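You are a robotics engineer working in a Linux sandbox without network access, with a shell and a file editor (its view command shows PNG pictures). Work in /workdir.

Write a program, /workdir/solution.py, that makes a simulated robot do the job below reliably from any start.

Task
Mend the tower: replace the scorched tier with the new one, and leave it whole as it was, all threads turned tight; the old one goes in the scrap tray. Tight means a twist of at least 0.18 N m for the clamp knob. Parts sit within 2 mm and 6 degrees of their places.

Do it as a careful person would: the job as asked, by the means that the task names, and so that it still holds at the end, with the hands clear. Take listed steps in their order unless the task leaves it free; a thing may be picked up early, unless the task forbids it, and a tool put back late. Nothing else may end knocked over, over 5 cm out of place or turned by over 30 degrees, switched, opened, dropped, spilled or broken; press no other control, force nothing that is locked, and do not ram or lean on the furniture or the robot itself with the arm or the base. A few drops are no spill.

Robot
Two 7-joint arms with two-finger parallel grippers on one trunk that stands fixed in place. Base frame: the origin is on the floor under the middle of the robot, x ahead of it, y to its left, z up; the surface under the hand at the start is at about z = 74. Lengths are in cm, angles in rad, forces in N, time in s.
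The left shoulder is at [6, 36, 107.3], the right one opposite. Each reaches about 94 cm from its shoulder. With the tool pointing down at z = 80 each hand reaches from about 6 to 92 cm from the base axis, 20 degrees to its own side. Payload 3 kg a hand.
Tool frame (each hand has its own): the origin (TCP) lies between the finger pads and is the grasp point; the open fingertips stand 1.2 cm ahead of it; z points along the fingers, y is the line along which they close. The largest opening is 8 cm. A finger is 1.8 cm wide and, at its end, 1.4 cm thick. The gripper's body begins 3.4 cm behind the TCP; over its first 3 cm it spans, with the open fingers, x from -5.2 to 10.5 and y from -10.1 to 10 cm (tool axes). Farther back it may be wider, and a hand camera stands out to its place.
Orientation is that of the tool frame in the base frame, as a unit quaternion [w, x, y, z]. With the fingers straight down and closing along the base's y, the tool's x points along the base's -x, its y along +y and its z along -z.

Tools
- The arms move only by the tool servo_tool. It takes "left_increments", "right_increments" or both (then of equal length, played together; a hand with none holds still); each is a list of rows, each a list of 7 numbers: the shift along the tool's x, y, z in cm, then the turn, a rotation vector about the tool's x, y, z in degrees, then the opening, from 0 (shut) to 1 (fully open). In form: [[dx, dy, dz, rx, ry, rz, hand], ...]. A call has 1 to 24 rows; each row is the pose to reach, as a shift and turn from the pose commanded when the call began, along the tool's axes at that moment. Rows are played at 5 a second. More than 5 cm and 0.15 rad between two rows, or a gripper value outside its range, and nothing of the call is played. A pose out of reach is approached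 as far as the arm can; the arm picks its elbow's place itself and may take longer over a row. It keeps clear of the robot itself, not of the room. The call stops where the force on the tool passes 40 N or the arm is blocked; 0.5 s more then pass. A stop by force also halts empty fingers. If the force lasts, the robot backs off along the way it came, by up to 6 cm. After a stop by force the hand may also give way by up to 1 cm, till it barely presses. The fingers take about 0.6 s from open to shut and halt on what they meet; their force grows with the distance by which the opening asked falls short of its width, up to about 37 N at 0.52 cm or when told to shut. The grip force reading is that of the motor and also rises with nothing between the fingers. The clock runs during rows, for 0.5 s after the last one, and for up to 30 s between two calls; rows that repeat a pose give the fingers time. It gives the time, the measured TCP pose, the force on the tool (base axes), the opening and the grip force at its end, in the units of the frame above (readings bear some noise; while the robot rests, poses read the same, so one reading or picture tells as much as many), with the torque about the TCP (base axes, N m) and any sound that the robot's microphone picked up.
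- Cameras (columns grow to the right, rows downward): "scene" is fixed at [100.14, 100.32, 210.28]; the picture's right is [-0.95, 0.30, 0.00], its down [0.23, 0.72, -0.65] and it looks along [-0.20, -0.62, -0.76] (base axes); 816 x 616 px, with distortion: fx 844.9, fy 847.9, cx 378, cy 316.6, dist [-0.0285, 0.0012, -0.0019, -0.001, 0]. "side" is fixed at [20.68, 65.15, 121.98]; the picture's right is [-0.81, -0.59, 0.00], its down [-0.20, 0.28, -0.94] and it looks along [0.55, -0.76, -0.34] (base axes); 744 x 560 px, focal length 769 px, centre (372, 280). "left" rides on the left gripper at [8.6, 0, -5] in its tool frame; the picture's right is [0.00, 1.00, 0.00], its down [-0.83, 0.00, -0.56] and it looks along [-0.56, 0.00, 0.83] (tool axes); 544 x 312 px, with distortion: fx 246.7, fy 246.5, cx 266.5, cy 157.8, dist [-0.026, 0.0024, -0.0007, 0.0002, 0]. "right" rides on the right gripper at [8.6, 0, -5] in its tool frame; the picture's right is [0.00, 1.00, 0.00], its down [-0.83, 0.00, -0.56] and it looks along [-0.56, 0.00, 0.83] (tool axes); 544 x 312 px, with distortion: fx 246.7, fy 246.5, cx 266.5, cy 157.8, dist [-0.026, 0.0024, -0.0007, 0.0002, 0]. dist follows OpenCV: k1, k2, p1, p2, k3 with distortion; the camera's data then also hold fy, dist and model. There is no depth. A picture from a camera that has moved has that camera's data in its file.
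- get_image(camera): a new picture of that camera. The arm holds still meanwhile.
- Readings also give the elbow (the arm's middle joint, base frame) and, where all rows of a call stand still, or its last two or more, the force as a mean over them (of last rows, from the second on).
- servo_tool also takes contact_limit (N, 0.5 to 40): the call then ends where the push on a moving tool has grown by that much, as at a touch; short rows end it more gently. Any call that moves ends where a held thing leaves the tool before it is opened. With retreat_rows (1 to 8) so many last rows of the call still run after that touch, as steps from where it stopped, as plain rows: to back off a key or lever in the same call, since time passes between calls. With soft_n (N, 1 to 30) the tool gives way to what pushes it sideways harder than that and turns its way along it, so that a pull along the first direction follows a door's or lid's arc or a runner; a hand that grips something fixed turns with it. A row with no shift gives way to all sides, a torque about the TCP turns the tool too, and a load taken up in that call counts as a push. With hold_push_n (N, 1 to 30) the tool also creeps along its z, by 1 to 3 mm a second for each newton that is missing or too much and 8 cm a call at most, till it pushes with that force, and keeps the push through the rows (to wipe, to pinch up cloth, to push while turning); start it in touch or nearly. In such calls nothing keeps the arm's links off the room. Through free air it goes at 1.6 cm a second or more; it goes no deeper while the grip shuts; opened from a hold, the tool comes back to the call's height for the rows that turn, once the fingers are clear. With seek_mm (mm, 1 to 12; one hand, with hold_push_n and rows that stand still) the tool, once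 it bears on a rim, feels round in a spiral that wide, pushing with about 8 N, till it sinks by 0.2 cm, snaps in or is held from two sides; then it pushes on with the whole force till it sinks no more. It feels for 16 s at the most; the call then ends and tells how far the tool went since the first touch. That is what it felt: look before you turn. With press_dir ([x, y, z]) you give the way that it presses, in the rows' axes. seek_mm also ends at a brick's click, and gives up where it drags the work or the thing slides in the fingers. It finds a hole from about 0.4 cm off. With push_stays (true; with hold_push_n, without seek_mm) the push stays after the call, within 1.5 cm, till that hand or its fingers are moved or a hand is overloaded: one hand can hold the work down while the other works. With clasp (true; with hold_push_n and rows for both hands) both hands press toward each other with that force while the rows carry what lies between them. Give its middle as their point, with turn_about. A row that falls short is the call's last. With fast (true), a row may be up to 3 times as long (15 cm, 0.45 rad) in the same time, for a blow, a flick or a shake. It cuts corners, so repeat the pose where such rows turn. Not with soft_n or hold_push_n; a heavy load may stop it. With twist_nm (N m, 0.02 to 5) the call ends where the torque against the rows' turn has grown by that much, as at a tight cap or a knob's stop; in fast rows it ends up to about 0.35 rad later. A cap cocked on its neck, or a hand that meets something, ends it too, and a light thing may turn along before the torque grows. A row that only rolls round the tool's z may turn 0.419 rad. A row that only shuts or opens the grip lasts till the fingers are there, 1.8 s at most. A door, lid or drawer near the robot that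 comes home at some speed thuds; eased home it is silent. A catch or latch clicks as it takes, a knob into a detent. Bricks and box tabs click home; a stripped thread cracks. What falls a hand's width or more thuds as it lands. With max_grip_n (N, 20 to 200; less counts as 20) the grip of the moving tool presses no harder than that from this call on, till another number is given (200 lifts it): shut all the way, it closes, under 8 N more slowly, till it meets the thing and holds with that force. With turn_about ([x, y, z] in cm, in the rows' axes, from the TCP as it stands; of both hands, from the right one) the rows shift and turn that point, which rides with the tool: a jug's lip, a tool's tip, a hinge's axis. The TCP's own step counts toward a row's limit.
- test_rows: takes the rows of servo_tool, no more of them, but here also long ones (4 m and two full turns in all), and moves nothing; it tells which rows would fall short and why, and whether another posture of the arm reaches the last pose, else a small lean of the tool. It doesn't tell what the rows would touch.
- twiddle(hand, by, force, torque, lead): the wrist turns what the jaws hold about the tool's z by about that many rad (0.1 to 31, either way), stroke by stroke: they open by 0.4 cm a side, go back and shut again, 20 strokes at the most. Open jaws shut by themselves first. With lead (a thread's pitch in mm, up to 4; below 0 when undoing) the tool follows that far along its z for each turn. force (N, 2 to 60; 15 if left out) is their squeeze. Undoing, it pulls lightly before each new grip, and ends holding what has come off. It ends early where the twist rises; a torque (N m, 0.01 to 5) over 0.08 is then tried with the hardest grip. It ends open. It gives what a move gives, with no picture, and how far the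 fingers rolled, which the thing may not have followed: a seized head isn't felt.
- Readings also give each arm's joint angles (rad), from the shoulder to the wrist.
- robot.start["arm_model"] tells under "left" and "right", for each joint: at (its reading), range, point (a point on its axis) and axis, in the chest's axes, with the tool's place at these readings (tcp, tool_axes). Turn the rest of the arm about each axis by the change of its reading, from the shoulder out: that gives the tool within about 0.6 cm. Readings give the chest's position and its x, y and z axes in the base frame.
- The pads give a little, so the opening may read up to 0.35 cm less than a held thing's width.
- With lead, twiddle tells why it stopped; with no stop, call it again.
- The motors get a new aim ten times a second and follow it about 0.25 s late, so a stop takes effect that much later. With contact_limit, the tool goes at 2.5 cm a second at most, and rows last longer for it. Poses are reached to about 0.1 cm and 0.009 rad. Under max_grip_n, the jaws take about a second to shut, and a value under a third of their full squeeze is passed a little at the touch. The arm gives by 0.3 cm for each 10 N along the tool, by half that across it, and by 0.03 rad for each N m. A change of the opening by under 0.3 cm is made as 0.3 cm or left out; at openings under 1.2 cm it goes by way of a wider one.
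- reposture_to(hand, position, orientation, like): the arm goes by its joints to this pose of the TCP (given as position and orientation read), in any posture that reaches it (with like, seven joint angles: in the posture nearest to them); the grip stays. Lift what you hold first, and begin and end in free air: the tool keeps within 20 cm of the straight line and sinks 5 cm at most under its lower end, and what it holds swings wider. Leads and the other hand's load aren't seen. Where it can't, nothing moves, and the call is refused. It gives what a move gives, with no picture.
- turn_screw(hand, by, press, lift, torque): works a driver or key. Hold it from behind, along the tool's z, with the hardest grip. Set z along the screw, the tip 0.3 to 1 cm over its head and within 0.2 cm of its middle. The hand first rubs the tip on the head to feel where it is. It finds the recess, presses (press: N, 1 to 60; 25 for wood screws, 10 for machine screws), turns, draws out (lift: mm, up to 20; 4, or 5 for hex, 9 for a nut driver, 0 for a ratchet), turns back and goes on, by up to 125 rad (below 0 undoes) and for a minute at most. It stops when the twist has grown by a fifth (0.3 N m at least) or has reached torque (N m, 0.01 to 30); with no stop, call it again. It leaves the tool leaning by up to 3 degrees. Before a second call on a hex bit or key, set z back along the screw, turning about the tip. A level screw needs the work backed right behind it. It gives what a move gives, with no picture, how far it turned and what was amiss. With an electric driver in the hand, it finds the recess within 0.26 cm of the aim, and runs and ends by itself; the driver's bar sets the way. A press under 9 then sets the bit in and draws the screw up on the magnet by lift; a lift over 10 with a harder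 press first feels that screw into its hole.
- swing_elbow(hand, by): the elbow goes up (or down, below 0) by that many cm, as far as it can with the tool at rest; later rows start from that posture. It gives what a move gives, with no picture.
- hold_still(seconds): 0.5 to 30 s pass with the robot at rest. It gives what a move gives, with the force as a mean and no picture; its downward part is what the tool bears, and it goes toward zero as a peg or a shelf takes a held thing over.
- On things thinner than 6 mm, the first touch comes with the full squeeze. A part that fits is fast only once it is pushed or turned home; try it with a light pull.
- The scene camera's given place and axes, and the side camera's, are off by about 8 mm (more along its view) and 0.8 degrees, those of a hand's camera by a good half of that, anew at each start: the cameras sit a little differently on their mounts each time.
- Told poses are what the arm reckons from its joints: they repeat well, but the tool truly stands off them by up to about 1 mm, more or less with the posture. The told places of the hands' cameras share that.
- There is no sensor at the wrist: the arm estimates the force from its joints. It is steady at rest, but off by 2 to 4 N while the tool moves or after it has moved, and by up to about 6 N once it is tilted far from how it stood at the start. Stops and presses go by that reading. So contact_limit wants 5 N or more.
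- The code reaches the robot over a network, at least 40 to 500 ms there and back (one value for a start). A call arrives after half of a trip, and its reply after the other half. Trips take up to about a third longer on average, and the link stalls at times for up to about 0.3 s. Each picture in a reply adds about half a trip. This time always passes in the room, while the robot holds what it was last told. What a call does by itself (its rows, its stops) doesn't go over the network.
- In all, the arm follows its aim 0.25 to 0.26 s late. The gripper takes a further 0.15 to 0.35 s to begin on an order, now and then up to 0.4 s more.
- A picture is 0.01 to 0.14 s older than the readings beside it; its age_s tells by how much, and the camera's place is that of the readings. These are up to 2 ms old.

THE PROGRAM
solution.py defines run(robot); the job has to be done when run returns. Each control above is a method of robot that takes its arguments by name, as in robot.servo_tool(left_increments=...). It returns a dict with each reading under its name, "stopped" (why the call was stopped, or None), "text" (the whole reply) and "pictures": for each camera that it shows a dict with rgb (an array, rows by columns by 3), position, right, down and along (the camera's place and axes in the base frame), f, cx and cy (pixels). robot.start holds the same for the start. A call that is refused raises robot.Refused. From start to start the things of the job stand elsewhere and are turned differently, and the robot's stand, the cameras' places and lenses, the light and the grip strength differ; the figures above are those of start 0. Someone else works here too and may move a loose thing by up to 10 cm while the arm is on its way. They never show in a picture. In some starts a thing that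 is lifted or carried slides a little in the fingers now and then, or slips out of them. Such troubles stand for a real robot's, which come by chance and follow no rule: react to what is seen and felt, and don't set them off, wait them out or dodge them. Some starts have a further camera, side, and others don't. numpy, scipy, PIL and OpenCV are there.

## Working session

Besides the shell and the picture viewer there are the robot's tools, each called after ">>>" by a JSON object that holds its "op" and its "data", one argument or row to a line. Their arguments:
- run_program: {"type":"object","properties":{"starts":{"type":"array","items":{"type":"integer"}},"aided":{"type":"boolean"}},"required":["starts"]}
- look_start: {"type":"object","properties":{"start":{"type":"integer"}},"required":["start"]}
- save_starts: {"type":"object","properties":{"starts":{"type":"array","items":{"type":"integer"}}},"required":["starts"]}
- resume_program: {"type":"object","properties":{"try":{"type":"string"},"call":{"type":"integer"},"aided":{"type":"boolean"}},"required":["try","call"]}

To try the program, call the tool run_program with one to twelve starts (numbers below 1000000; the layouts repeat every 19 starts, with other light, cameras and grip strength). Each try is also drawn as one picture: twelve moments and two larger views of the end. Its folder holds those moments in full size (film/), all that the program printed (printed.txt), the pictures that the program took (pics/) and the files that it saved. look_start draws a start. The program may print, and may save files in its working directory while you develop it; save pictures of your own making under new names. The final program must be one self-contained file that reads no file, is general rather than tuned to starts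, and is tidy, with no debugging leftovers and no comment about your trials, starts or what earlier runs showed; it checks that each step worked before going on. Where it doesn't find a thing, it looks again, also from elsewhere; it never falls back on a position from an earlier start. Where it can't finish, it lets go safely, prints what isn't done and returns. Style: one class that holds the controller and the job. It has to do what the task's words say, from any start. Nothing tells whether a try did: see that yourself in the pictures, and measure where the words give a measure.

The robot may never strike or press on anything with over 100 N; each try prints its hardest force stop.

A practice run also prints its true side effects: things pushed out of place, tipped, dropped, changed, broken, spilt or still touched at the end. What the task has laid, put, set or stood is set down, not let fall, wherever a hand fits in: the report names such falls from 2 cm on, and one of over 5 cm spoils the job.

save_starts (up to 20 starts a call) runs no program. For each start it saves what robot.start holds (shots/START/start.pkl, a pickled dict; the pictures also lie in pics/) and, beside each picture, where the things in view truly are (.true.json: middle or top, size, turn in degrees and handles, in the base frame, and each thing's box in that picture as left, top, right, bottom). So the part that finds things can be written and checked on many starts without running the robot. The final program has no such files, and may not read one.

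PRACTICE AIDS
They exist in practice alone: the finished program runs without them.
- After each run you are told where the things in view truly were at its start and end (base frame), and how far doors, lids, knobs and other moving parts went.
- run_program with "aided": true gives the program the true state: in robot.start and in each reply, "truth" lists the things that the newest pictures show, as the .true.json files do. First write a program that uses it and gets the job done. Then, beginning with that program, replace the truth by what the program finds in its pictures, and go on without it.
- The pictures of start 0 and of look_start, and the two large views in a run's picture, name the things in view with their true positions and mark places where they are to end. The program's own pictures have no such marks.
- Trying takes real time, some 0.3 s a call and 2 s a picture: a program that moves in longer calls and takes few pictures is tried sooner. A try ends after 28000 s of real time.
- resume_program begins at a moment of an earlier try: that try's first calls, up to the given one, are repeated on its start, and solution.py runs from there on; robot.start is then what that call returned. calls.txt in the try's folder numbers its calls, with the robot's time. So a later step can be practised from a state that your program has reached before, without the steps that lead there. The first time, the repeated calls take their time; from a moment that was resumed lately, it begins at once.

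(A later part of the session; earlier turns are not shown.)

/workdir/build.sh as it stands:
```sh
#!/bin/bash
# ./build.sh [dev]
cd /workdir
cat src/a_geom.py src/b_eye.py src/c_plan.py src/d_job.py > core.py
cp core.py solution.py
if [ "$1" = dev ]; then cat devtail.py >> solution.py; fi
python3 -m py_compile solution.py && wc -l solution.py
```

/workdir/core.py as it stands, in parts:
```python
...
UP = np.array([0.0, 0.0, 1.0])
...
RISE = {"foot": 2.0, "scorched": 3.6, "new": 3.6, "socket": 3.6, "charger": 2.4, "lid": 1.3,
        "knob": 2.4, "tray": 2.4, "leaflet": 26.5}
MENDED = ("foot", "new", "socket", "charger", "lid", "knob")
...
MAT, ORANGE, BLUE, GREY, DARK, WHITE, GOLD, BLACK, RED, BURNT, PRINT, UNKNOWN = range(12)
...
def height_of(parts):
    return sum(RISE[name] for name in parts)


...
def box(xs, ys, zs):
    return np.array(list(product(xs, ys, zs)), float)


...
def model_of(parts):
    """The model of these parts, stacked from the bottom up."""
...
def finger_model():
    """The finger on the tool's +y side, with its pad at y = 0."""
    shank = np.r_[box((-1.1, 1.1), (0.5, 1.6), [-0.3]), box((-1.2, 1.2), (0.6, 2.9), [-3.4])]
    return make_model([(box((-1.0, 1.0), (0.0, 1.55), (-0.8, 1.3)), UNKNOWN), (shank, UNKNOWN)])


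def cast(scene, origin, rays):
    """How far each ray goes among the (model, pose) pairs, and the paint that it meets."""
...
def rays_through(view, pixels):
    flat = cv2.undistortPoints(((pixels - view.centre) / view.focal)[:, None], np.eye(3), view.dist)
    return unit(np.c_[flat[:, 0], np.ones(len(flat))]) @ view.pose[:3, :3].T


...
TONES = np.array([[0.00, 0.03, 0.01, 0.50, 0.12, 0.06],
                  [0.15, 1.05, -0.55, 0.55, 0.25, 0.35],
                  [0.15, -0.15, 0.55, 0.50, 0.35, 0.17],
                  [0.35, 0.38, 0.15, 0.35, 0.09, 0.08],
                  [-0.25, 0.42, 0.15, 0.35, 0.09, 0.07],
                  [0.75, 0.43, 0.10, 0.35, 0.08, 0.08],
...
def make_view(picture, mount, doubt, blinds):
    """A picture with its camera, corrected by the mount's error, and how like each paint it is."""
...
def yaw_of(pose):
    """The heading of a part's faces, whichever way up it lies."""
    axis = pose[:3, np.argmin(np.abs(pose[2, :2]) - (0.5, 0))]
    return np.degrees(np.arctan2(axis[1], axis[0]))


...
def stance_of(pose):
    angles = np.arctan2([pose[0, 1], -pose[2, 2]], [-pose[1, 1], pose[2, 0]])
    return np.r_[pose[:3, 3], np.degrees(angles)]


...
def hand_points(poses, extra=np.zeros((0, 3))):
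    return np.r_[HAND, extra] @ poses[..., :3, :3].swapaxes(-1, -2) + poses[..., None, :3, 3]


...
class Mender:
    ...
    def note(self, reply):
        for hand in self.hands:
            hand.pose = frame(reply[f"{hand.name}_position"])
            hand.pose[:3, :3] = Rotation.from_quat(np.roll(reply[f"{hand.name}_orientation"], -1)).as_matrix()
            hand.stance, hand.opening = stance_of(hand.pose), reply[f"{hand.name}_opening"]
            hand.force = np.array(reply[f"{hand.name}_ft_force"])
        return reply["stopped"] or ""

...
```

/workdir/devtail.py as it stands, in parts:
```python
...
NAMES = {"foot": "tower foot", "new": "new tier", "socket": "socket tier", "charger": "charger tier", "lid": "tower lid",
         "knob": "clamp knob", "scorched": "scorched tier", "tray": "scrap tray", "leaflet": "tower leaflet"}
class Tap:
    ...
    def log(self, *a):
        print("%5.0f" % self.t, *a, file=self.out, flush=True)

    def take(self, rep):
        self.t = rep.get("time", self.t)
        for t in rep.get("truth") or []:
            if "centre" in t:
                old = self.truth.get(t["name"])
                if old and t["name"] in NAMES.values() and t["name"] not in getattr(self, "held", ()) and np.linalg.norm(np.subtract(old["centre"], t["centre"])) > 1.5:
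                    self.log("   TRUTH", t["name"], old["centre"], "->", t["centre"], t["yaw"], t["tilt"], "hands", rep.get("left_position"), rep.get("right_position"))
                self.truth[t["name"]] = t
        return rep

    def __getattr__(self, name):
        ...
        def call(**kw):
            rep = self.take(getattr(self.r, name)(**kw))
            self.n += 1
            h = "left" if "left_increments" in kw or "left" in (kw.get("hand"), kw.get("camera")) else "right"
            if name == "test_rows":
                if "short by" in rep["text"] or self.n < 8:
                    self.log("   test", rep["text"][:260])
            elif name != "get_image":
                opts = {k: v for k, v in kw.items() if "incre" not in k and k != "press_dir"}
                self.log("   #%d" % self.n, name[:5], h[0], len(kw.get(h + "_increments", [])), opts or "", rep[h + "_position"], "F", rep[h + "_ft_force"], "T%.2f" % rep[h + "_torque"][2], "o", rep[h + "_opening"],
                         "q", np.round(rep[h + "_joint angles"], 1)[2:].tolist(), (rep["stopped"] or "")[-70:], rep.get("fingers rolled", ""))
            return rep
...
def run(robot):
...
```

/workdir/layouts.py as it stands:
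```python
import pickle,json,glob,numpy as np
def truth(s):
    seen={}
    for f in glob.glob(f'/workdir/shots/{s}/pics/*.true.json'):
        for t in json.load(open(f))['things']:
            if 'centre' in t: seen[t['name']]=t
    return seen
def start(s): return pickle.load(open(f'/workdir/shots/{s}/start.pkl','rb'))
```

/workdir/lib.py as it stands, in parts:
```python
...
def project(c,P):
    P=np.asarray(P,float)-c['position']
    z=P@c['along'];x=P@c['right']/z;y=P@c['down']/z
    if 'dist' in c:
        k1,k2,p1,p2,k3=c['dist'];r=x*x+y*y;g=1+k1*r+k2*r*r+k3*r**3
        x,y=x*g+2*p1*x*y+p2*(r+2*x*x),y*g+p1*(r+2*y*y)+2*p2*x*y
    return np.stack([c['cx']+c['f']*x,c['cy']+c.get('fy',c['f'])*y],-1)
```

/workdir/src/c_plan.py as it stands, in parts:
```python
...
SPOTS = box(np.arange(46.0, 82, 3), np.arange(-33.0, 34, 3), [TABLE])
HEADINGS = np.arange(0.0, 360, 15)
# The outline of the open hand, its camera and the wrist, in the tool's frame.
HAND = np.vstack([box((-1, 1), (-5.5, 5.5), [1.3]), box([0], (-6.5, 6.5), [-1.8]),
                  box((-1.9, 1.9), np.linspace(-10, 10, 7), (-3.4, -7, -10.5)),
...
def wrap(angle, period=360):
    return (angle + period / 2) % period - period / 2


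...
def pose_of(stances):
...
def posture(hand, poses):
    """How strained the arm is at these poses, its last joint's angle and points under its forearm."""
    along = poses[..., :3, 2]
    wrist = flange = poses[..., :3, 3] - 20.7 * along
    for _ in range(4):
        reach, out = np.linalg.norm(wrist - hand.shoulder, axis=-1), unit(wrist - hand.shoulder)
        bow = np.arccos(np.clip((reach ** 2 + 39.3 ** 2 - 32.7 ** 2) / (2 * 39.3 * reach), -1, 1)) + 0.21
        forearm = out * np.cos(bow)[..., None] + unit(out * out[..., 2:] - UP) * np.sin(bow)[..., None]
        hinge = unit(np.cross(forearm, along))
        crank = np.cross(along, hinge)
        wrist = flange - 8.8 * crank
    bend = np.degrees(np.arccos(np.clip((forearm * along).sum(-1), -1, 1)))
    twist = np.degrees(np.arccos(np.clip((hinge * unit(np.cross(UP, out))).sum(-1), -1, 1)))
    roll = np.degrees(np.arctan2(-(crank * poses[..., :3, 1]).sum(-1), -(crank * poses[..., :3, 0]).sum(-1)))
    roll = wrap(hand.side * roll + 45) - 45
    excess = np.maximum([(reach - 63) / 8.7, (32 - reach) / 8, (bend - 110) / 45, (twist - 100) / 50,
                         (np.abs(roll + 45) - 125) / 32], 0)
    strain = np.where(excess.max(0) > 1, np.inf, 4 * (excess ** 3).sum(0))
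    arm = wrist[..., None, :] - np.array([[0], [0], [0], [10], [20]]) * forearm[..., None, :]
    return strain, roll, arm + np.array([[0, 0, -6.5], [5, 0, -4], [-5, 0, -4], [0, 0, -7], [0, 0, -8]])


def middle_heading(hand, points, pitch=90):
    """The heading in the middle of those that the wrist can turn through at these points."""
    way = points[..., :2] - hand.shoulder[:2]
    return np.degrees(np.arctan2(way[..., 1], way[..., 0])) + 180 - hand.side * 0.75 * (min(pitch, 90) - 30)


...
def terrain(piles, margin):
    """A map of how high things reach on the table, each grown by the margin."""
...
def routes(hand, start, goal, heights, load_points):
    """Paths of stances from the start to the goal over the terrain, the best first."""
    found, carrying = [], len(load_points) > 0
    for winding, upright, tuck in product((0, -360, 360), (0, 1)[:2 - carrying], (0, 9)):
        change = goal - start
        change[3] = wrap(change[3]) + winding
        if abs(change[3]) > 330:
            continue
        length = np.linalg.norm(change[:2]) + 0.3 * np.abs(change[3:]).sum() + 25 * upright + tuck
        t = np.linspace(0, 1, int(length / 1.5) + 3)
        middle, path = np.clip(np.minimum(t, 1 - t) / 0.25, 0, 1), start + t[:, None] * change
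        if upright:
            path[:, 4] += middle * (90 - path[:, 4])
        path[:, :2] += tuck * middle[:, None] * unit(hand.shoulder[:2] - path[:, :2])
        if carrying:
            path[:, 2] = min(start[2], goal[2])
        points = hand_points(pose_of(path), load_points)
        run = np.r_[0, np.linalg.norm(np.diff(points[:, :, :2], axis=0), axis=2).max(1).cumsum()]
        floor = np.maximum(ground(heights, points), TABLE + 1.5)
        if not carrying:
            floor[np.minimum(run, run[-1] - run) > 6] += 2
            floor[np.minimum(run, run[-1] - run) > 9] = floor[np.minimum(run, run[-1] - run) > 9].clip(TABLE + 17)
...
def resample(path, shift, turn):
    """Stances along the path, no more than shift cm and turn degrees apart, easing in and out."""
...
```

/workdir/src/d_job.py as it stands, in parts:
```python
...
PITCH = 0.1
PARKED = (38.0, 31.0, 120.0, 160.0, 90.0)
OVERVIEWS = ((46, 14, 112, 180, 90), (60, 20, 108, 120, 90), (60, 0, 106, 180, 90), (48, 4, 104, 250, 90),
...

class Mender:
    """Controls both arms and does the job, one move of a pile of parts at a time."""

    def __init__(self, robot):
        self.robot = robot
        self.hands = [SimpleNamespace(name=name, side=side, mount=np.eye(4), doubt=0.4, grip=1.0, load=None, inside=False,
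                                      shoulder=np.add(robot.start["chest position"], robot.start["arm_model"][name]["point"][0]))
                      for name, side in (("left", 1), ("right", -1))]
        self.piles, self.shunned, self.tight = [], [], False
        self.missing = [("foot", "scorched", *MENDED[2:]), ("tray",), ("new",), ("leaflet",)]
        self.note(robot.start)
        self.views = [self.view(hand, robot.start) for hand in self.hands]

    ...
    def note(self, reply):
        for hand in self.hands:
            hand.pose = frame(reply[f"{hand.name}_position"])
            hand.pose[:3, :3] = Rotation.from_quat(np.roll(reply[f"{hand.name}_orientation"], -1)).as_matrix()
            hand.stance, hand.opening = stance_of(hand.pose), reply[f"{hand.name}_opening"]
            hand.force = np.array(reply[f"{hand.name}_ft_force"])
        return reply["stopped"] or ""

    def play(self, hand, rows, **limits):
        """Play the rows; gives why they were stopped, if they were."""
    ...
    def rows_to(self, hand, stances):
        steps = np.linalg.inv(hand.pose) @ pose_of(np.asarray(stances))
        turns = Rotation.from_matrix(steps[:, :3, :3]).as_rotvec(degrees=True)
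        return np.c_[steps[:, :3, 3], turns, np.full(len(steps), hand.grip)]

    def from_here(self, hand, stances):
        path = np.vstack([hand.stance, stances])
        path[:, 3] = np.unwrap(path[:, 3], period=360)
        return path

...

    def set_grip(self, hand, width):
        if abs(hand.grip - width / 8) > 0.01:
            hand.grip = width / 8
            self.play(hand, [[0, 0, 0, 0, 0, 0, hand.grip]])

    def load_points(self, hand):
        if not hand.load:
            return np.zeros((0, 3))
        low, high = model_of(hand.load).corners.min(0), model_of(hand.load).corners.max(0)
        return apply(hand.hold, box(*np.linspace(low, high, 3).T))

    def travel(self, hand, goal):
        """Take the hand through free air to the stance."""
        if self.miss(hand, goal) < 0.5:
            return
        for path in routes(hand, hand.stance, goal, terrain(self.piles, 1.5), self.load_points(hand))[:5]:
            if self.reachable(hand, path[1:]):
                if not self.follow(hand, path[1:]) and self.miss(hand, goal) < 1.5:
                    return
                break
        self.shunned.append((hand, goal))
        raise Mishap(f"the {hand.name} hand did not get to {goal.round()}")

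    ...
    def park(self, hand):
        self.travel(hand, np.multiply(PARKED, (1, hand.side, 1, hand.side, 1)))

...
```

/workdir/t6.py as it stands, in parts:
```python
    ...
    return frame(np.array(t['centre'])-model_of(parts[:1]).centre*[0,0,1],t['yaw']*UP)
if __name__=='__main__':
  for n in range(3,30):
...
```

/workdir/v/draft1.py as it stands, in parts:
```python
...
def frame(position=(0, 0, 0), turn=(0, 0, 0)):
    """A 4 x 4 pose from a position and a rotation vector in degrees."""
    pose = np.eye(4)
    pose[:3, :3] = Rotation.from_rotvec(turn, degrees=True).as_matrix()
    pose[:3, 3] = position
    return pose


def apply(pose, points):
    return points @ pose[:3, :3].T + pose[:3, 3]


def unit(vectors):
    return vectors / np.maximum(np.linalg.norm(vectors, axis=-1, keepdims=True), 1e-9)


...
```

>>> {"op": "resume_program", "data": {
  "try": "015_start8",
  "call": 52
}}

```text
start 8: the program ran to its end; ended at 164 s after 19 calls; force stops 0; side effects: none; picture: runs/017_start8/film.png
truly, at the start (base frame, cm): tower foot middle [64.8, 20.1, 81.0], turned -94.0 degrees; new tier middle [64.0, -4.8, 76.0], turned -19.0 degrees; socket tier middle [64.8, 20.1, 81.6], turned -94.0 degrees; charger tier middle [64.8, 20.1, 84.6], turned -94.0 degrees; tower lid middle [64.8, 20.1, 86.2], turned -94.0 degrees; clamp knob middle [64.8, 20.1, 88.1], turned -94.0 degrees; scorched tier middle [64.8, 20.1, 78.0], turned -94.0 degrees; scrap tray top [79.5, -16.0, 74.4], turned -90.0 degrees; scrap tray middle [79.5, -16.0, 75.2], turned -90.0 degrees
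truly, at the end (base frame, cm): tower foot middle [64.7, 20.3, 81.0], turned -92.0 degrees; new tier middle [64.0, -4.8, 76.0], turned -19.0 degrees; socket tier middle [64.7, 20.2, 81.6], turned -93.0 degrees; charger tier middle [64.7, 20.2, 84.6], turned -93.0 degrees; tower lid middle [64.7, 20.2, 86.2], turned -93.0 degrees; clamp knob middle [76.0, 26.9, 75.2], turned 55.0 degrees; scorched tier middle [64.7, 20.3, 78.0], turned -92.0 degrees; scrap tray top [79.5, -16.0, 74.4], turned -90.0 degrees; scrap tray middle [79.5, -16.0, 75.2], turned -90.0 degrees; tower leaflet middle [94.6, 17.3, 87.3], turned -90.0 degrees
.29  1.21  0.81] elb [26.3, -13.5, 119.4] None
['time: 134.1', 'right hand out of reach, approached as far as the arm can: row 1', 'chest position: [-0.01, 0.01, 107.3]', 'chest axes: [[1.0, 0.0, 0.0], [0.0, 1.0, -0.0001], [0.0, 0.0001, 1.0]]']
[136.0] 0.3 [55.96, 1.75, 100.65] q [ 1.01  0.32 -0.4   1.84  0.15  1.01  0.58] elb [17.8, -23.18, 134.99] None
[137.1]   swing [55.95, 1.77, 100.64] q [ 1.01  0.32 -0.4   1.84  0.15  1.01  0.58] elb [17.82, -23.19, 134.91] None
[139.1] 0.6 [48.31, -12.28, 108.98] q [ 0.96 -0.22 -0.42  2.25 -0.11  1.09  0.46] elb [9.0, -37.68, 139.78] None
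[140.2]   swing [48.32, -12.27, 108.98] q [ 0.96 -0.22 -0.42  2.25 -0.1   1.1   0.46] elb [9.0, -37.68, 139.78] None
[141.8] 0.8 [44.8, -18.39, 112.6] q [ 0.95 -0.46 -0.46  2.35 -0.22  1.22  0.39] elb [4.61, -44.21, 138.9] stopped in row 4 (right hand): the arm was blocked (forearm on something outside); the commanded pose is now the measured one
[143.1]   swing [44.79, -18.5, 112.67] q [ 0.73 -0.43 -0.27  2.35 -0.12  1.2   0.31] elb [3.0, -41.5, 139.29] None
[145.2] 1 [42.82, -22.02, 114.59] q [ 0.63 -0.54 -0.22  2.4  -0.12  1.27  0.22] elb [-0.4, -42.9, 138.6] stopped in row 3 (right hand): the arm was blocked (forearm on something outside); the commanded pose is now the measured one
[146.3]   swing [42.81, -22.0, 114.61] q [ 0.63 -0.54 -0.22  2.4  -0.12  1.27  0.22] elb [-0.4, -42.9, 138.6] None
[150.3] mid [55.0, -9.99, 100.04] q [ 0.49  0.1  -0.    2.13  0.    0.91  2.06] elb [16.09, -30.62, 137.9] None
[151.3]   swing [55.01, -9.95, 99.98] q [ 0.49  0.1  -0.    2.13  0.    0.91  2.05] elb [16.09, -30.62, 137.9] None
[153.9] side [54.97, -10.04, 94.99] q [0.27 0.16 0.03 2.35 1.61 0.88 0.73] elb [18.71, -32.2, 137.19] None
[155.0]   swing [54.97, -10.04, 94.99] q [0.27 0.16 0.03 2.35 1.61 0.88 0.74] elb [18.71, -32.2, 137.19] None
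[156.8] side [61.98, 4.97, 94.99] q [0.52 0.44 0.11 1.93 2.12 0.4  0.73] elb [23.5, -24.79, 132.5] None
[157.9]   swing [62.0, 4.98, 95.01] q [0.52 0.44 0.11 1.93 2.12 0.4  0.73] elb [23.5, -24.79, 132.5] None
[159.7] side [62.05, 5.0, 94.94] q [ 1.19  0.54 -0.56  1.84  2.85  0.22  0.56] elb [18.31, -17.0, 130.8] None
[160.7]   swing [62.07, 4.98, 94.97] q [ 1.19  0.54 -0.56  1.84  2.85  0.22  0.56] elb [18.31, -17.0, 130.8] None
[162.3] side [61.97, 5.06, 95.05] q [ 1.62  0.99 -1.03  1.64  2.88 -0.12  1.27] elb [11.6, -6.99, 121.21] None
[163.4]   swing [61.94, 5.08, 95.0] q [ 1.62  0.99 -1.03  1.64  2.88 -0.12  1.27] elb [11.52, -6.9, 121.21] None
```

```bash
cd /workdir && cat > t7.py <<'EOF'
from lib import *
from layouts import start
rows=[]
for s in range(19):
    st=start(s);c=st['pictures']['scene']
    X,Y=np.meshgrid(np.arange(100,10,-.5),np.arange(-80,-30,.25),indexing='ij')
    px=project(c,np.dstack([X,Y,74+0*X]).reshape(-1,3)).reshape(*X.shape,2).astype(np.float32)
    im=cv2.remap(c['rgb'],px,None,cv2.INTER_LINEAR)
    g=(im[...,1].astype(float)>1.2*im[...,0])&(im[...,1]>im[...,2])
    ed=[Y[0][np.argmax(g[i])] if g[i].any() else np.nan for i in (20,50,80,110)]
    print(s,ed,'side' in st['pictures'])
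    rows.append(im[...,::-1])
rows.append(0*rows[0])
cv2.imwrite('v/wall.png',np.vstack([np.hstack(rows[i*5:i*5+5]) for i in range(4)]))
EOF
python3 t7.py
```

```text
0 [np.float64(-66.5), np.float64(-66.25), np.float64(-66.0), np.float64(-65.75)] True
1 [nan, np.float64(-54.75), np.float64(-64.0), np.float64(-64.25)] True
2 [np.float64(-62.25), np.float64(-62.25), np.float64(-62.25), np.float64(-62.25)] True
3 [np.float64(-63.0), np.float64(-63.25), np.float64(-63.25), np.float64(-63.5)] True
4 [np.float64(-55.25), np.float64(-55.75), np.float64(-56.25), np.float64(-56.75)] True
5 [np.float64(-55.0), np.float64(-55.25), np.float64(-52.0), nan] True
6 [nan, np.float64(-49.5), np.float64(-57.0), np.float64(-57.0)] True
7 [nan, nan, np.float64(-34.75), np.float64(-40.25)] True
8 [np.float64(-53.75), np.float64(-54.0), np.float64(-54.5), np.float64(-55.0)] True
9 [np.float64(-54.0), np.float64(-54.25), np.float64(-54.75), np.float64(-54.75)] True
10 [np.float64(-56.25), np.float64(-40.5), nan, nan] True
11 [np.float64(-60.25), np.float64(-59.75), np.float64(-59.25), np.float64(-59.0)] True
12 [np.float64(-60.5), np.float64(-60.25), np.float64(-59.75), np.float64(-59.75)] True
13 [np.float64(-58.0), np.float64(-58.0), nan, np.float64(-39.25)] True
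14 [np.float64(-57.25), np.float64(-57.25), np.float64(-57.5), nan] True
15 [np.float64(-53.0), np.float64(-52.75), nan, nan] True
16 [np.float64(-47.5), nan, nan, np.float64(-55.0)] True
17 [np.float64(-50.0), np.float64(-48.75), nan, np.float64(-68.5)] True
18 [np.float64(-62.5), np.float64(-62.25), np.float64(-62.25), np.float64(-62.0)] True
```

View /workdir/shots/8/pics/000_scene.png

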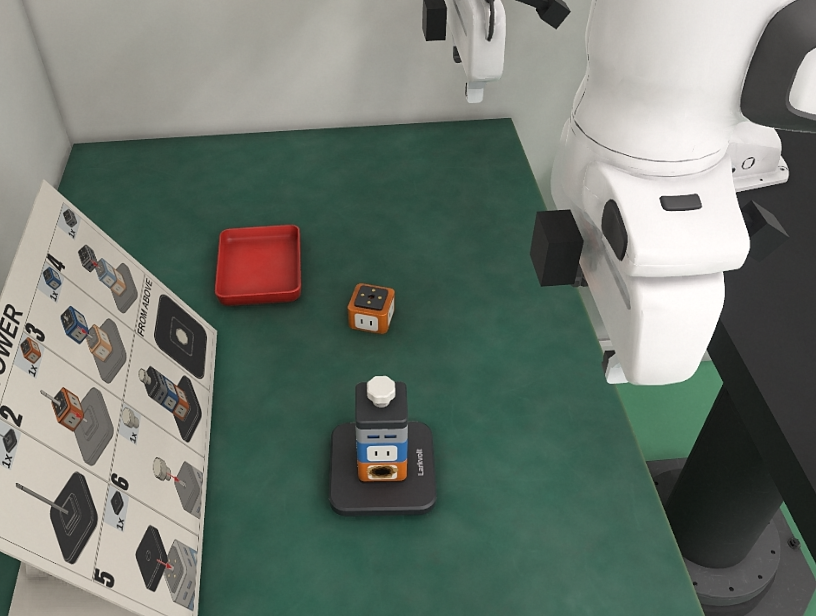

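```bash
cd /workdir && python3 - <<'EOF'
import re
c=open('src/c_plan.py').read()
c=c.replace('''def middle_heading(hand, points, pitch=90):''','''def forward(hand, angles):
    """The tool's pose, and each joint's point and axis, at these joint angles."""
    pose, step, points, axes = np.eye(4), np.eye(4), [], []
    turns = Rotation.from_rotvec(hand.axes * (angles - hand.zero)[:, None]).as_matrix()
    for point, axis, turn in zip(hand.points, hand.axes, turns):
        points.append(apply(pose, point))
        axes.append(pose[:3, :3] @ axis)
        step[:3] = np.c_[turn, point - turn @ point]
        pose = pose @ step
    return pose @ hand.tool, np.array(points), np.array(axes)


def solve(hand, start, goal, skew=None):
    """The joint angles that reach a pose close by, as the arm would choose them or with this third angle.

    Gives None where that takes a leap, a joint to its end or the elbow toward the wall.
    """
    angles, free, elbow = start.copy(), np.ones(7), None
    if skew is not None:
        angles[2], free[2] = skew, 0
    for _ in range(8):
        pose, points, axes = forward(hand, angles)
        miss = np.r_[(goal[:3, 3] - pose[:3, 3]) / 30, Rotation.from_matrix(goal[:3, :3] @ pose[:3, :3].T).as_rotvec()]
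        elbow = points[3, 1] if elbow is None else elbow
        if np.abs(miss).max() < 0.003:
            room = [np.abs(hand.ranges - values[:, None]).min(1) for values in (start, angles)]
            sound = (np.abs(angles - start).max() < 0.5 and points[3, 1] > min(ELBOW_LIMIT, elbow - 0.01)
                     and ((angles > hand.ranges[:, 0]) & (angles < hand.ranges[:, 1])
                          & (room[1] > np.minimum(room[0] - 1e-3, 0.1))).all())
            return angles if sound else None
        slopes = np.c_[np.cross(axes, pose[:3, 3] - points) / 30, axes].T * free
        angles = angles + slopes.T @ np.linalg.solve(slopes @ slopes.T + 3e-4 * np.eye(6), miss)
    return None


def upright(hand, angles):
    """Joint angles for the same pose with the elbow as upright as it can be."""
    pose = forward(hand, angles)[0]
    for skew in np.linspace(angles[2], 0, 5)[1:]:
        if (better := solve(hand, angles, pose, skew)) is None:
            break
        angles = better
    return angles


def legs(hand, stances, skew=np.inf):
    """The stances in legs, split where the elbow has strayed by skew; none if the arm cannot follow them."""
    angles, found = hand.angles, [[]]
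    for stance in stances:
        if abs(angles[2]) > skew and abs((better := upright(hand, angles))[2] - angles[2]) > skew / 2:
            angles = better
            found.append([])
        if (angles := solve(hand, angles, pose_of(stance))) is None:
            return []
        found[-1].append(stance)
    return found


def middle_heading(hand, points, pitch=90):''')
c=c.replace('''HEADINGS = np.arange(0.0, 360, 15)
''','''HEADINGS = np.arange(0.0, 360, 15)
ELBOW_LIMIT = -39.0
''')
c=c.replace('''        if upright:
            path[:, 4] += middle * (90 - path[:, 4])
''','''        if plumb:
            path[:, 3] = start[3] + np.clip(2 * t - 0.5, 0, 1) * change[3]
            path[:, 4] += middle * (90 - path[:, 4])
''').replace("for winding, upright, tuck in product((0, -360, 360), (0, 1)[:2 - carrying], (0, 9)):","for winding, plumb, tuck in product((0, -360, 360), (0, 1)[:2 - carrying], (0, 9, -9)):").replace("+ 25 * upright + tuck","+ 25 * plumb + abs(tuck)")
c=c.replace('''    strain = np.where(excess.max(0) > 1, np.inf, 4 * (excess ** 3).sum(0))''','''    strain = np.where(excess.max(0) > 1, np.inf, 4 * (excess ** 3).sum(0) + np.clip((32 - bend) / 6, 0, 3))''')
open('src/c_plan.py','w').write(c)

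d=open('src/d_job.py').read()
d=d.replace('''        self.hands = [SimpleNamespace(name=name, side=side, mount=np.eye(4), doubt=0.4, grip=1.0, load=None, inside=False,
                                      shoulder=np.add(robot.start["chest position"], robot.start["arm_model"][name]["point"][0]))
                      for name, side in (("left", 1), ("right", -1))]
''','''        self.hands = [make_hand(robot.start, name) for name in ("left", "right")]
''')
d=d.replace('''class Mender:''','''def make_hand(start, name):
    """One arm: its build, its camera's mount as far as it is known, and what it is doing."""
    arm = start["arm_model"][name]
    points = np.add(start["chest position"], [*arm["point"], arm["tcp"]])
    tool = frame(points[-1], Rotation.from_matrix(np.transpose(arm["tool_axes"])).as_rotvec(degrees=True))
    return SimpleNamespace(name=name, side=np.sign(points[0, 1]), shoulder=points[0], points=points[:-1], tool=tool,
                           axes=unit(np.array(arm["axis"])), zero=np.array(arm["at"]), ranges=np.array(arm["range"]),
                           mount=np.eye(4), doubt=0.4, grip=1.0, load=None, inside=False)


class Mender:''')
d=d.replace('''            hand.force = np.array(reply[f"{hand.name}_ft_force"])
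''','''            hand.force, hand.angles = (np.array(reply[f"{hand.name}_{key}"]) for key in ("ft_force", "joint angles"))
''')
a=d.index("    def from_here(");b=d.index("    def set_grip(")
d=d[:a]+'''    def paced(self, hand, stances, pace=None):
        """The stance for each row on the way from where the hand is through these stances."""
        path = np.vstack([hand.stance, stances])
        path[:, 3] = np.unwrap(path[:, 3], period=360)
        return resample(path, pace or (2.5 if hand.load else 4.2), 7.0)

    def follow(self, hand, stances, pace=None, **limits):
        stances = self.paced(hand, stances, pace)
        for first in range(0, len(stances), 24):
            stopped = self.play(hand, self.rows_to(hand, stances[first:first + 24]), **limits)
            if stopped or self.miss(hand, stances[first:first + 24][-1]) > 1.5:
                break
        return stopped

    def miss(self, hand, stance):
        return np.linalg.norm(hand.stance[:3] - stance[:3]) + 0.15 * np.abs(wrap(hand.stance[3:] - stance[3:])).sum()

    def reachable(self, hand, stances):
        return bool(legs(hand, self.paced(hand, stances)))

    def right_elbow(self, hand):
        """Set the elbow upright again, with the tool where it is."""
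        angles = upright(hand, hand.angles)
        if abs(angles[2] - hand.angles[2]) > SKEW / 2:
            orientation = np.roll(Rotation.from_matrix(hand.pose[:3, :3]).as_quat(), 1)
            self.note(self.robot.reposture_to(hand=hand.name, position=hand.pose[:3, 3].tolist(),
                                              orientation=orientation.tolist(), like=angles.tolist()))

'''+d[b:]
a=d.index("        for path in routes(hand");b=d.index("        self.shunned.append((hand, goal))")
d=d[:a]+'''        paths = routes(hand, hand.stance, goal, terrain(self.piles, 1.5), self.load_points(hand))
        for k, leg in enumerate(next(filter(None, (legs(hand, self.paced(hand, [*path, goal]), SKEW) for path in paths)), [])):
            if k:
                self.right_elbow(hand)
            if leg and (self.follow(hand, leg) or self.miss(hand, leg[-1]) > 1.5):
                break
        if self.miss(hand, goal) < 1.5:
            return
'''+d[b:]
d=d.replace("PARKED = (38.0, 31.0, 120.0, 160.0, 90.0)","SKEW = 0.4\nPARKED = {\"left\": (38, 36, 120, 160, 90), \"right\": (46, -31, 119, -160, 90)}")
d=d.replace("self.travel(hand, np.multiply(PARKED, (1, hand.side, 1, hand.side, 1)))","self.travel(hand, np.array(PARKED[hand.name], float))")
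d=d.replace("right_elbow","raise_elbow")
open('src/d_job.py','w').write(d)
t=open('devtail.py').read()
t=t.replace('np.round(rep[h + "_joint angles"], 1)[2:].tolist()','np.round(rep[h + "_joint angles"], 1).tolist(), "e%.0f" % rep[h + "_elbow"][1]').replace('(rep["stopped"] or "")[-70:]','(rep["stopped"] or "").split("): ")[-1][:60]').replace('k != "press_dir"','k not in ("press_dir", "position", "orientation", "like", "hand")')
open('devtail.py','w').write(t)
EOF
./build.sh dev; python3 -c "
from layouts import *
s=start(8);print({k:v for k,v in s['pictures']['left'].items() if k!='rgb'})
for k,t in truth(8).items(): print(t)
"
```

```text
1485 solution.py
{'position': array([ 41.52,  33.38, 116.48]), 'right': array([ 2.1e-03,  1.0e+00, -1.0e-04]), 'down': array([ 0.8267, -0.0017,  0.5627]), 'along': array([ 0.5627, -0.0012, -0.8267]), 'f': 246.7, 'cx': 266.5, 'cy': 157.8, 'fy': 246.5, 'dist': array([-0.026 ,  0.0024, -0.0007,  0.0002,  0.    ]), 'model': 'radial', 'age_s': 0.043}
{'name': 'tower foot', 'centre': [64.8, 20.1, 81.0], 'size': [12.0, 12.0, 14.0], 'yaw': -94.0, 'tilt': 0, 'foot_top_z': [74.0, 88.0], 'box': [162, 106, 230, 166]}
{'name': 'new tier', 'centre': [64.0, -4.8, 76.0], 'size': [5.4, 5.4, 4.1], 'yaw': -19.0, 'tilt': 0, 'foot_top_z': [74.0, 78.1], 'box': [42, 117, 87, 156]}
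{'name': 'socket tier', 'centre': [64.8, 20.1, 81.6], 'size': [5.4, 5.4, 4.1], 'yaw': -94.0, 'tilt': 0, 'foot_top_z': [79.6, 83.7], 'box': [169, 136, 208, 172]}
{'name': 'charger tier', 'centre': [64.8, 20.1, 84.6], 'size': [5.4, 5.4, 2.9], 'yaw': -94.0, 'tilt': 0, 'foot_top_z': [83.2, 86.1], 'box': [164, 148, 204, 182]}
{'name': 'tower lid', 'centre': [64.8, 20.1, 86.2], 'size': [5.4, 5.4, 1.3], 'yaw': -94.0, 'tilt': 0, 'foot_top_z': [85.6, 86.9], 'box': [160, 156, 201, 190]}
{'name': 'clamp knob', 'centre': [64.8, 20.1, 88.1], 'size': [3.0, 3.0, 2.4], 'yaw': -94.0, 'tilt': 0, 'foot_top_z': [86.9, 89.3], 'box': [165, 171, 187, 194]}
{'name': 'scorched tier', 'centre': [64.8, 20.1, 78.0], 'size': [5.4, 5.4, 4.1], 'yaw': -94.0, 'tilt': 0, 'foot_top_z': [76.0, 80.1], 'box': [175, 127, 212, 160]}
{'name': 'scrap tray', 'centre': [79.5, -16.0, 75.2], 'size': [15.0, 12.0, 2.4], 'yaw': -90.0, 'tilt': 0, 'foot_top_z': [74.0, 76.4], 'box': [1, 173, 91, 218]}
```

```bash
cd /workdir && cat > mock.py <<'EOF'
"""kinematic mock: python3 mock.py start[,start..] [seed] [troubles]"""
import sys,os,time,pickle,io,contextlib
os.environ['OMP_NUM_THREADS']=os.environ['OPENBLAS_NUM_THREADS']='1'
exec(open('/workdir/core.py').read());exec(open('/workdir/devtail.py').read())
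cv2.setNumThreads(1)
from layouts import truth,start
SAVE=False
ORDER=('foot','scorched','new','socket','charger','lid','knob')
LOGS=np.log(np.array([50,105,80])+10.)
def colour(t):
    m=np.array([LOGS.mean(),LOGS[0]-LOGS[1],LOGS[2]-LOGS[1]])+t;g=m[0]-(m[1]+m[2])/3
    return np.clip(np.exp([g+m[1],g,g+m[2]])-10,0,255)
PAL=np.array([colour(t[:3]) for t in TONES]+[[120,120,120]])
class Refused(Exception): pass
class Mock:
    Refused=Refused
    def __init__(s,n,seed,trouble):
        s.rng=rng=np.random.default_rng(n+1000*seed);st=start(n);tr={**truth((n+19)%38),**truth(n)};s.trouble=trouble
        s.t=0;s.ev=[];s.P={};s.st=st;s.thread=6.0;s.tight=True;s.calls=0;s.moved=0;s.slips=0
        j=rng.uniform(-1,1,(3,3))*(3,3,180)*(seed>0 and 'j' in trouble)
        for k,v in NAMES.items():
            t=tr.get(v)
            if k=='leaflet':
                t=t or dict(centre=[100,15,0],yaw=-90)
                s.P[k]=frame([*t['centre'][:2],74],(t['yaw']+90)*UP)@frame((-9.65,0,0))
            else:
                t=t or dict(centre=[43,2.7],foot_top_z=[74],yaw=10)
                d=j[0]*(0,0,1) if k not in('new','tray') else j[1]*(.5,.5,1) if k=='new' else j[2]*0
                s.P[k]=frame([t['centre'][0]+d[0],t['centre'][1]+d[1],round(t['foot_top_z'][0],1)],(t['yaw']+d[2])*UP)
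        s.P0=dict(s.P);s.rod=['scorched','socket','charger','lid','knob']
        s.H={}
        for h in('left','right'):
            a=make_hand(st,h);a.q=np.array(st[h+'_joint angles']);a.T=forward(a,a.q)[0];a.o=8.01;a.held={};a.on=False
            a.err=frame(rng.normal(0,1,3)*(.15,.15,.35),rng.normal(0,.25,3));s.H[h]=a
            p=st['pictures'][h];c=frame(p['position']);c[:3,:3]=np.c_[p['right'],p['down'],p['along']]
            c[:3,:3]=Rotation.from_matrix(c[:3,:3]).as_matrix();a.cam=np.linalg.inv(a.T)@c
            v=make_view(p,np.eye(4),0,[]);v.pose=np.eye(4)
            a.rays=rays_through(v,np.indices(v.size[::-1])[::-1].reshape(2,-1).T.astype(float))
        s.start=dict(s.reply(),arm_model=st['arm_model'],pictures={h:s.picture(h) for h in s.H})
    def event(s,m):
        if not s.ev or s.ev[-1][1]!=m: s.ev.append((round(s.t),m))
    def picture(s,h):
        a=s.H[h];c=a.T@a.cam;tc=c@a.err;R=a.rays@tc[:3,:3].T
        sc=[(model_of((k,)),T) for k,T in s.P.items()]+[(finger_model(),a.T@frame(turn=t*UP)@frame((0,a.o/2,0))) for t in(0,180)]
        d,p=cast(sc,tc[:3,3],R)
        g=tc[:3,3]+R*((74-tc[2,3])/np.minimum(R[:,2],-1e-6))[:,None]
        p[(p==MAT)&((g[:,0]>110)|(g[:,0]<32)|(g[:,1]<-55)|(g[:,1]>90))]=WHITE
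        im=cv2.GaussianBlur(PAL[p].reshape(312,544,3).astype(np.float32),(0,0),.7)+s.rng.normal(0,2,(312,544,3))
        return dict(s.st['pictures'][h],rgb=im.clip(0,255).astype(np.uint8),position=c[:3,3],right=c[:3,0],down=c[:3,1],along=c[:3,2])
    def truth(s):
        return [dict(name=NAMES[k],centre=apply(T,model_of((k,)).centre).round(2).tolist(),yaw=round(yaw_of(T)),tilt=round(np.degrees(np.arccos(min(1,T[2,2]))))) for k,T in s.P.items()]
    def reply(s,stopped=None):
        r={'time':s.t,'stopped':stopped,'text':'','chest position':s.st['chest position'],'truth':s.truth()}
        for h,a in s.H.items():
            r.update({h+'_position':a.T[:3,3].round(2).tolist(),h+'_orientation':np.roll(Rotation.from_matrix(a.T[:3,:3]).as_quat(),1).round(3).tolist(),h+'_opening':round(a.o,2),h+'_ft_force':[0,0,0],h+'_torque':[0,0,0],h+'_joint angles':a.q.round(3).tolist(),h+'_elbow':forward(a,a.q)[1][3].tolist()})
        return r
    def get_image(s,camera):
        s.t+=.4;return dict(pictures={camera:s.picture(camera)},truth=s.truth(),time=s.t)
    def ik(s,a,T):
        q=a.q.copy()
        for _ in range(30):
            P,pts,ax=forward(a,q);e=np.r_[(T[:3,3]-P[:3,3])/30,Rotation.from_matrix(T[:3,:3]@P[:3,:3].T).as_rotvec()]
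            if abs(e).max()<.002: return q
            J=np.c_[np.cross(ax,P[:3,3]-pts)/30,ax].T;d=J.T@np.linalg.solve(J@J.T+3e-4*np.eye(6),e)
            q2=np.clip(q+d*min(1,.3/abs(d).max()),*a.ranges.T)
            if (q2==a.ranges.T).any(): s.event('joint limit %s %s'%(a.name,np.flatnonzero((q2==a.ranges.T).any(0))+1))
            q=q2
    def seat(s,k):
        return 76+height_of(s.rod)+(.6-.1*s.thread if k=='knob' else 0)
    def floor(s,T,k=None):
        l=apply(np.linalg.inv(s.P['tray']),T[:3,3])
        return 74.4 if abs(l[0])<7.5 and abs(l[1])<6 else 74
    def collide(s,a):
        pts=hand_points(a.T);pts[:6]=apply(a.T,np.r_[box((-1,1),(-a.o/2-1.4,a.o/2+1.4),[1.2]),box([0],(-a.o/2-2.5,a.o/2+2.5),[-1.8])])
        _,J,_=forward(a,a.q);arm=J[4]+np.linspace(0,.6,4)[:,None]*(J[3]-J[4])-6*UP
        pts=np.vstack([pts,arm]);n=len(pts)
        if a.held and not a.on: pts=np.vstack([pts]+[apply(s.P[k],model_of((k,)).corners[::3]*(.97,.97,.9)+.15*UP) for k in a.held])
        if pts[:n,2].min()<74: s.event('HIT table '+a.name)
        if pts[:,1].min()<-52 or J[3,1]<-40.5: s.event('HIT wall')
        for k,T in s.P.items():
            if k in a.held: continue
            l=apply(np.linalg.inv(T),pts)
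            for pl,*_ in model_of((k,)).solids:
                i=np.flatnonzero((l@pl[:,:3].T+pl[:,3]).max(1)<-.05)
                if k=='tray': i=i[(abs(l[i,:2])>(6.5,5)).any(1)]
                if len(i): s.event('HIT %s by %s %s'%(k,a.name,'load' if i[0]>=n else 'arm' if i[0]>=n-4 else 'hand'))
        for b in s.H.values():
            if b is not a:
                Jb=forward(b,b.q)[1];o=np.vstack([hand_points(b.T),Jb[3:]])
                if np.linalg.norm(np.r_[pts[:n],J[3:]][:,None]-o,axis=2).min()<4: s.event('HIT other arm')
    def go(s,a,T):
        """-> None ok, 'contact', 'short'"""
        if a.held:
            k=next(iter(a.held));B=T@a.held[k];old=s.P[k];d=np.linalg.norm(B[:2,3]-s.P['foot'][:2,3])
            if k=='knob' and a.on and B[2,3]>76+height_of(s.rod)+.6-.1*s.thread+.25 and s.thread>0: return 'contact'
            if k=='knob' and a.on and B[2,3]<76+height_of(s.rod)+.8:
                s.thread=np.clip(s.thread-wrap(np.degrees(np.arctan2(B[1,0],B[0,0])-np.arctan2(old[1,0],old[0,0])))/360,0,6)
                s.tight&=s.thread>=6
            if B[2,3]>88: a.on=False
            elif d<2.7 and not a.on:
                if d>.17: return 'contact'
                a.on=True
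            if a.on and d>.45: s.event('ROD BENT');return 'contact'
            if a.on and k!='knob' and B[2,3]<min(old[2,3],s.seat(k)+.5) and abs(wrap(yaw_of(B)-yaw_of(s.P['foot']),90))>3: return 'contact'
            if B[2,3]<old[2,3] and B[2,3]<(s.seat(k)-.3*(k=='knob' and s.thread>0) if a.on else s.floor(B))-.08: return 'contact'
        q=s.ik(a,T)
        if q is None: return 'short'
        a.q,a.T=q,T
        for k,Hd in a.held.items(): s.P[k]=T@Hd
    def stack(s,k):
        return [m for m in ORDER[ORDER.index(k):] if np.linalg.norm(s.P[m][:2,3]-s.P[k][:2,3])<1 and s.P[m][2,3]>=s.P[k][2,3]]
    def drop(s,a,slip=False):
        ks=list(a.held);k=ks[0];B=s.P[k];z=s.seat(k) if a.on else s.floor(B);fall=B[2,3]-z
        if fall>1 and not slip: s.event('FALL %s %.1f'%(k,fall))
        if a.on: N=frame([*s.P['foot'][:2,3],z],(yaw_of(B) if k=='knob' else yaw_of(B)+wrap(yaw_of(s.P['foot'])-yaw_of(B),90))*UP);s.rod+=ks
        elif B[2,2]<.5 and not slip or B[2,2]<.95 and not slip:
            i=np.argmax(abs(B[2,:3]));N=B.copy();r=np.cross(B[:3,i]*np.sign(B[2,i]),UP);N[:3,:3]=Rotation.from_rotvec(r).as_matrix()@B[:3,:3]
            N[2,3]-=apply(N,model_of((k,)).corners)[:,2].min()-s.floor(B)
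        else: N=frame([*B[:2,3]+s.rng.normal(0,.3*fall**.5 if fall>1 else 0,2),z],(yaw_of(B)+s.rng.normal(0,5*(fall>1)))*UP)
        if slip and not a.on and 't' in s.trouble and fall>3:
            for m in ks:
                for _ in range(50):
                    N=frame([*B[:2,3]+s.rng.normal(0,4,2),0],s.rng.uniform(0,360)*UP)@frame(turn=(s.rng.choice([0,90,180] if m!='lid' else [0,180]),0,0))
                    if all(np.linalg.norm(N[:2,3]-s.P[o][:2,3])>(11 if o in('foot','tray') else 8) for o in s.P if o not in ks[ks.index(m):]) and N[0,3]<s.P['leaflet'][0,3]-5: break
                N[2,3]=74-apply(N,model_of((m,)).corners)[:,2].min();s.P[m]=N
        else:
            for m in ks: s.P[m]=N@np.linalg.inv(B)@s.P[m]
        a.held={};a.on=False
    def grip(s,a,o):
        if a.held and o>a.w: s.drop(a)
        if not a.held and o<a.o:
            for k in ORDER[1:]:
                w=2.9 if k=='knob' else 5.37;l=apply(np.linalg.inv(s.P[k]),a.T[:3,3])
                if o<w and np.linalg.norm(l[:2])<w/2+.3 and 0<l[2]<RISE[k]+(.5 if k in('lid','knob') else 0):
                    a.on=k in s.rod;ks=s.stack(k);a.w=w
                    off=(np.linalg.inv(a.T)@s.P[k]@np.r_[model_of((k,)).centre,1])[1]
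                    if abs(off)>.35: s.event('off-centre grip %s %.2f'%(k,off))
                    if k!='knob' and abs(wrap(yaw_of(s.P[k])-stance_of(a.T)[3],90))>4: s.event('askew grip '+k)
                    a.held={m:frame((0,-off*(not a.on),0))@np.linalg.inv(a.T)@s.P[m] for m in ks}
                    s.rod=[m for m in s.rod if m not in ks];break
        a.o=a.w if a.held else o
    def troubles(s,a,dist):
        if 'm' in s.trouble and s.moved<2 and dist>12 and s.rng.random()<.06:
            held=[k for b in s.H.values() for k in b.held]
            k=s.rng.choice([k for k in s.P if k!='leaflet' and s.P[k][2,3]<74.1 and k not in held])
            ks=['foot']+s.rod if k=='foot' else ['tray']+['scorched']*(s.floor(s.P['scorched'])>74 and 'scorched' not in held) if k=='tray' else s.stack(k)
            for _ in range(30):
                w=s.rng.uniform(0,6.3);c=s.P[k][:3,3];n=c+s.rng.uniform(4,10)*np.array([np.cos(w),np.sin(w),0])
                r=lambda m:9 if m in('foot','tray') else 4
                if 44<n[0]<min(s.P['leaflet'][0,3]-r(k),82) and all(np.linalg.norm(n[:2]-s.P[o][:2,3])>r(k)+r(o) for o in s.P if o not in ks+held+['leaflet']) and all(np.linalg.norm(b.T[:3,3]-x)>15 for b in s.H.values() for x in(c,n)):
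                    M=frame(n,s.rng.uniform(-20,20)*UP)@frame(-c)
                    for m in ks: s.P[m]=M@s.P[m]
                    s.moved+=1;s.event('(moved %s)'%k);break
        if a.held and dist>2 and not (a.on and 'knob' in a.held):
            if 's' in s.trouble and s.slips<2 and s.rng.random()<.08:
                s.event('(slip %s)'%next(iter(a.held)));s.slips+=1;s.drop(a,True);return True
            if 'd' in s.trouble and not a.on and s.rng.random()<.15:
                M=frame(s.rng.normal(0,.25,3)*(1,0,1),(0,s.rng.normal(0,4),0));s.event('(slide)')
                a.held={k:M@T for k,T in a.held.items()}
    def servo_tool(s,left_increments=None,right_increments=None,contact_limit=None,hold_push_n=None,seek_mm=None,press_dir=None,**kw):
        a=s.H['left' if left_increments else 'right'];rows=np.array(left_increments or right_increments);s.t+=.8
        assert 1<=len(rows)<=24
        T0=a.T;Ts=[T0]+[T0@frame(r[:3],r[3:6]) for r in rows]
        for A,B in zip(Ts,Ts[1:]):
            D=np.linalg.inv(A)@B;rv=Rotation.from_matrix(D[:3,:3]).as_rotvec()
            if np.linalg.norm(D[:3,3])>5 or np.linalg.norm(rv)>(.419 if abs(rv[:2]).max()<1e-4 else .15): s.event('refused');raise Refused('row too long')
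        if (rows[:,6]<0).any() or (rows[:,6]>1).any(): raise Refused('grip')
        if seek_mm:
            s.t+=8;k=next(iter(a.held));d=s.P['foot'][:3,3]-s.P[k][:3,3];d[2]=0;s.event('(seek %.2f)'%np.linalg.norm(d))
            if np.linalg.norm(d)<seek_mm/10+.1:
                s.go(a,frame(d)@a.T)
                for _ in range(80):
                    if s.go(a,frame(-.1*UP)@a.T): return s.reply('it sank and bears again')
            return s.reply()
        dist=np.linalg.norm(Ts[-1][:3,3]-T0[:3,3]);when=s.rng.integers(len(rows))
        for i,(A,B,r) in enumerate(zip(Ts,Ts[1:],rows)):
            s.t+=.2;s.grip(a,r[6]*8);D=np.linalg.inv(A)@B;rv=Rotation.from_matrix(D[:3,:3]).as_rotvec(degrees=True)
            n=int(np.linalg.norm(D[:3,3])/(.08 if contact_limit and a.held else 1.5))+1
            for k in range(1,n+1):
                why=s.go(a,A@frame(D[:3,3]*k/n,rv*k/n))
                if why=='short': s.event('short '+a.name);return s.reply()
                if why:
                    if not contact_limit: s.event('HARD contact')
                    return s.reply('the force on the tool changed by as much as was asked')
                if k==n or not contact_limit: s.collide(a)
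            if i==when and s.troubles(a,dist):
                a.o=r[6]*8;return s.reply('the held thing left the tool')
        return s.reply()
    def reposture_to(s,hand,position,orientation,like=None):
        a=s.H[hand];T=frame(position);T[:3,:3]=Rotation.from_quat(np.roll(orientation,-1)).as_matrix();q0=a.q;a.q=np.array(like);q=s.ik(a,T);s.t+=2
        if q is None: a.q=q0;raise Refused('no posture')
        dev=0
        for k in np.linspace(0,1,8):
            a.q=q0+k*(q-q0);a.T=forward(a,a.q)[0];dev=max(dev,np.linalg.norm(a.T[:3,3]-position))
            for m,Hd in a.held.items(): s.P[m]=a.T@Hd
            s.collide(a)
        if dev>1: s.event('(reposture dev %.1f)'%dev)
        return s.reply()
    def twiddle(s,hand,by,force=15,torque=None,lead=0):
        a=s.H[hand];s.grip(a,0);s.t+=8
        if 'knob' not in a.held or not a.on: s.event('twiddle on nothing');s.grip(a,4.5);return s.reply()
        d=min(by/6.283,6-s.thread);s.thread+=d;s.t+=38*d;s.grip(a,4.5);s.go(a,frame(-.1*d*UP)@a.T)
        if s.thread>=6-1e-6: s.tight=True;return s.reply('the twist at the wrist rose to the torque asked for')
        return s.reply()
    def verdict(s):
        return s.rod==list(MENDED[1:]) and s.tight and s.floor(s.P['scorched'])>74 and not any(a.held for a in s.H.values())
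if __name__=='__main__':
    seed=int(sys.argv[2]) if len(sys.argv)>2 else 0;trouble=sys.argv[3] if len(sys.argv)>3 else ''
    for n in eval('[%s]'%sys.argv[1]):
        d='/workdir/mk/%d_%d'%(n,seed);os.makedirs(d,exist_ok=True);os.chdir(d);m=Mock(n,seed,trouble);o=io.StringIO()
        with contextlib.redirect_stdout(o): run(m)
        print(n,seed,'OK ' if m.verdict() else 'FAIL',m.ev[:14],'\n   '+o.getvalue().strip()[-700:].replace('\n','\n   '),flush=True)
EOF
time python3 mock.py 8
```

```text
8 0 FAIL [] 
     46.  -31.  119. -160.   90.].
   Trying anew: the right hand did not get to [  46.  -31.  119. -160.   90.].
   Trying anew: the right hand did not get to [  46.  -31.  119. -160.   90.].
   Trying anew: the right hand did not get to [  46.  -31.  119. -160.   90.].
   Trying anew: the right hand did not get to [  46.  -31.  119. -160.   90.].
   Trying anew: the right hand did not get to [  46.  -31.  119. -160.   90.].
   Traceback (most recent call last):
     File "<string>", line 137, in run
     File "<string>", line 1338, in work
     File "<string>", line 810, in park
     File "<string>", line 777, in travel
   Mishap: the right hand did not get to [  46.  -31.  119. -160.   90.]
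   
   robot 136 s, real 31 s, calls 61
real	0m31.688s
user	0m31.158s
sys	0m0.452s
```

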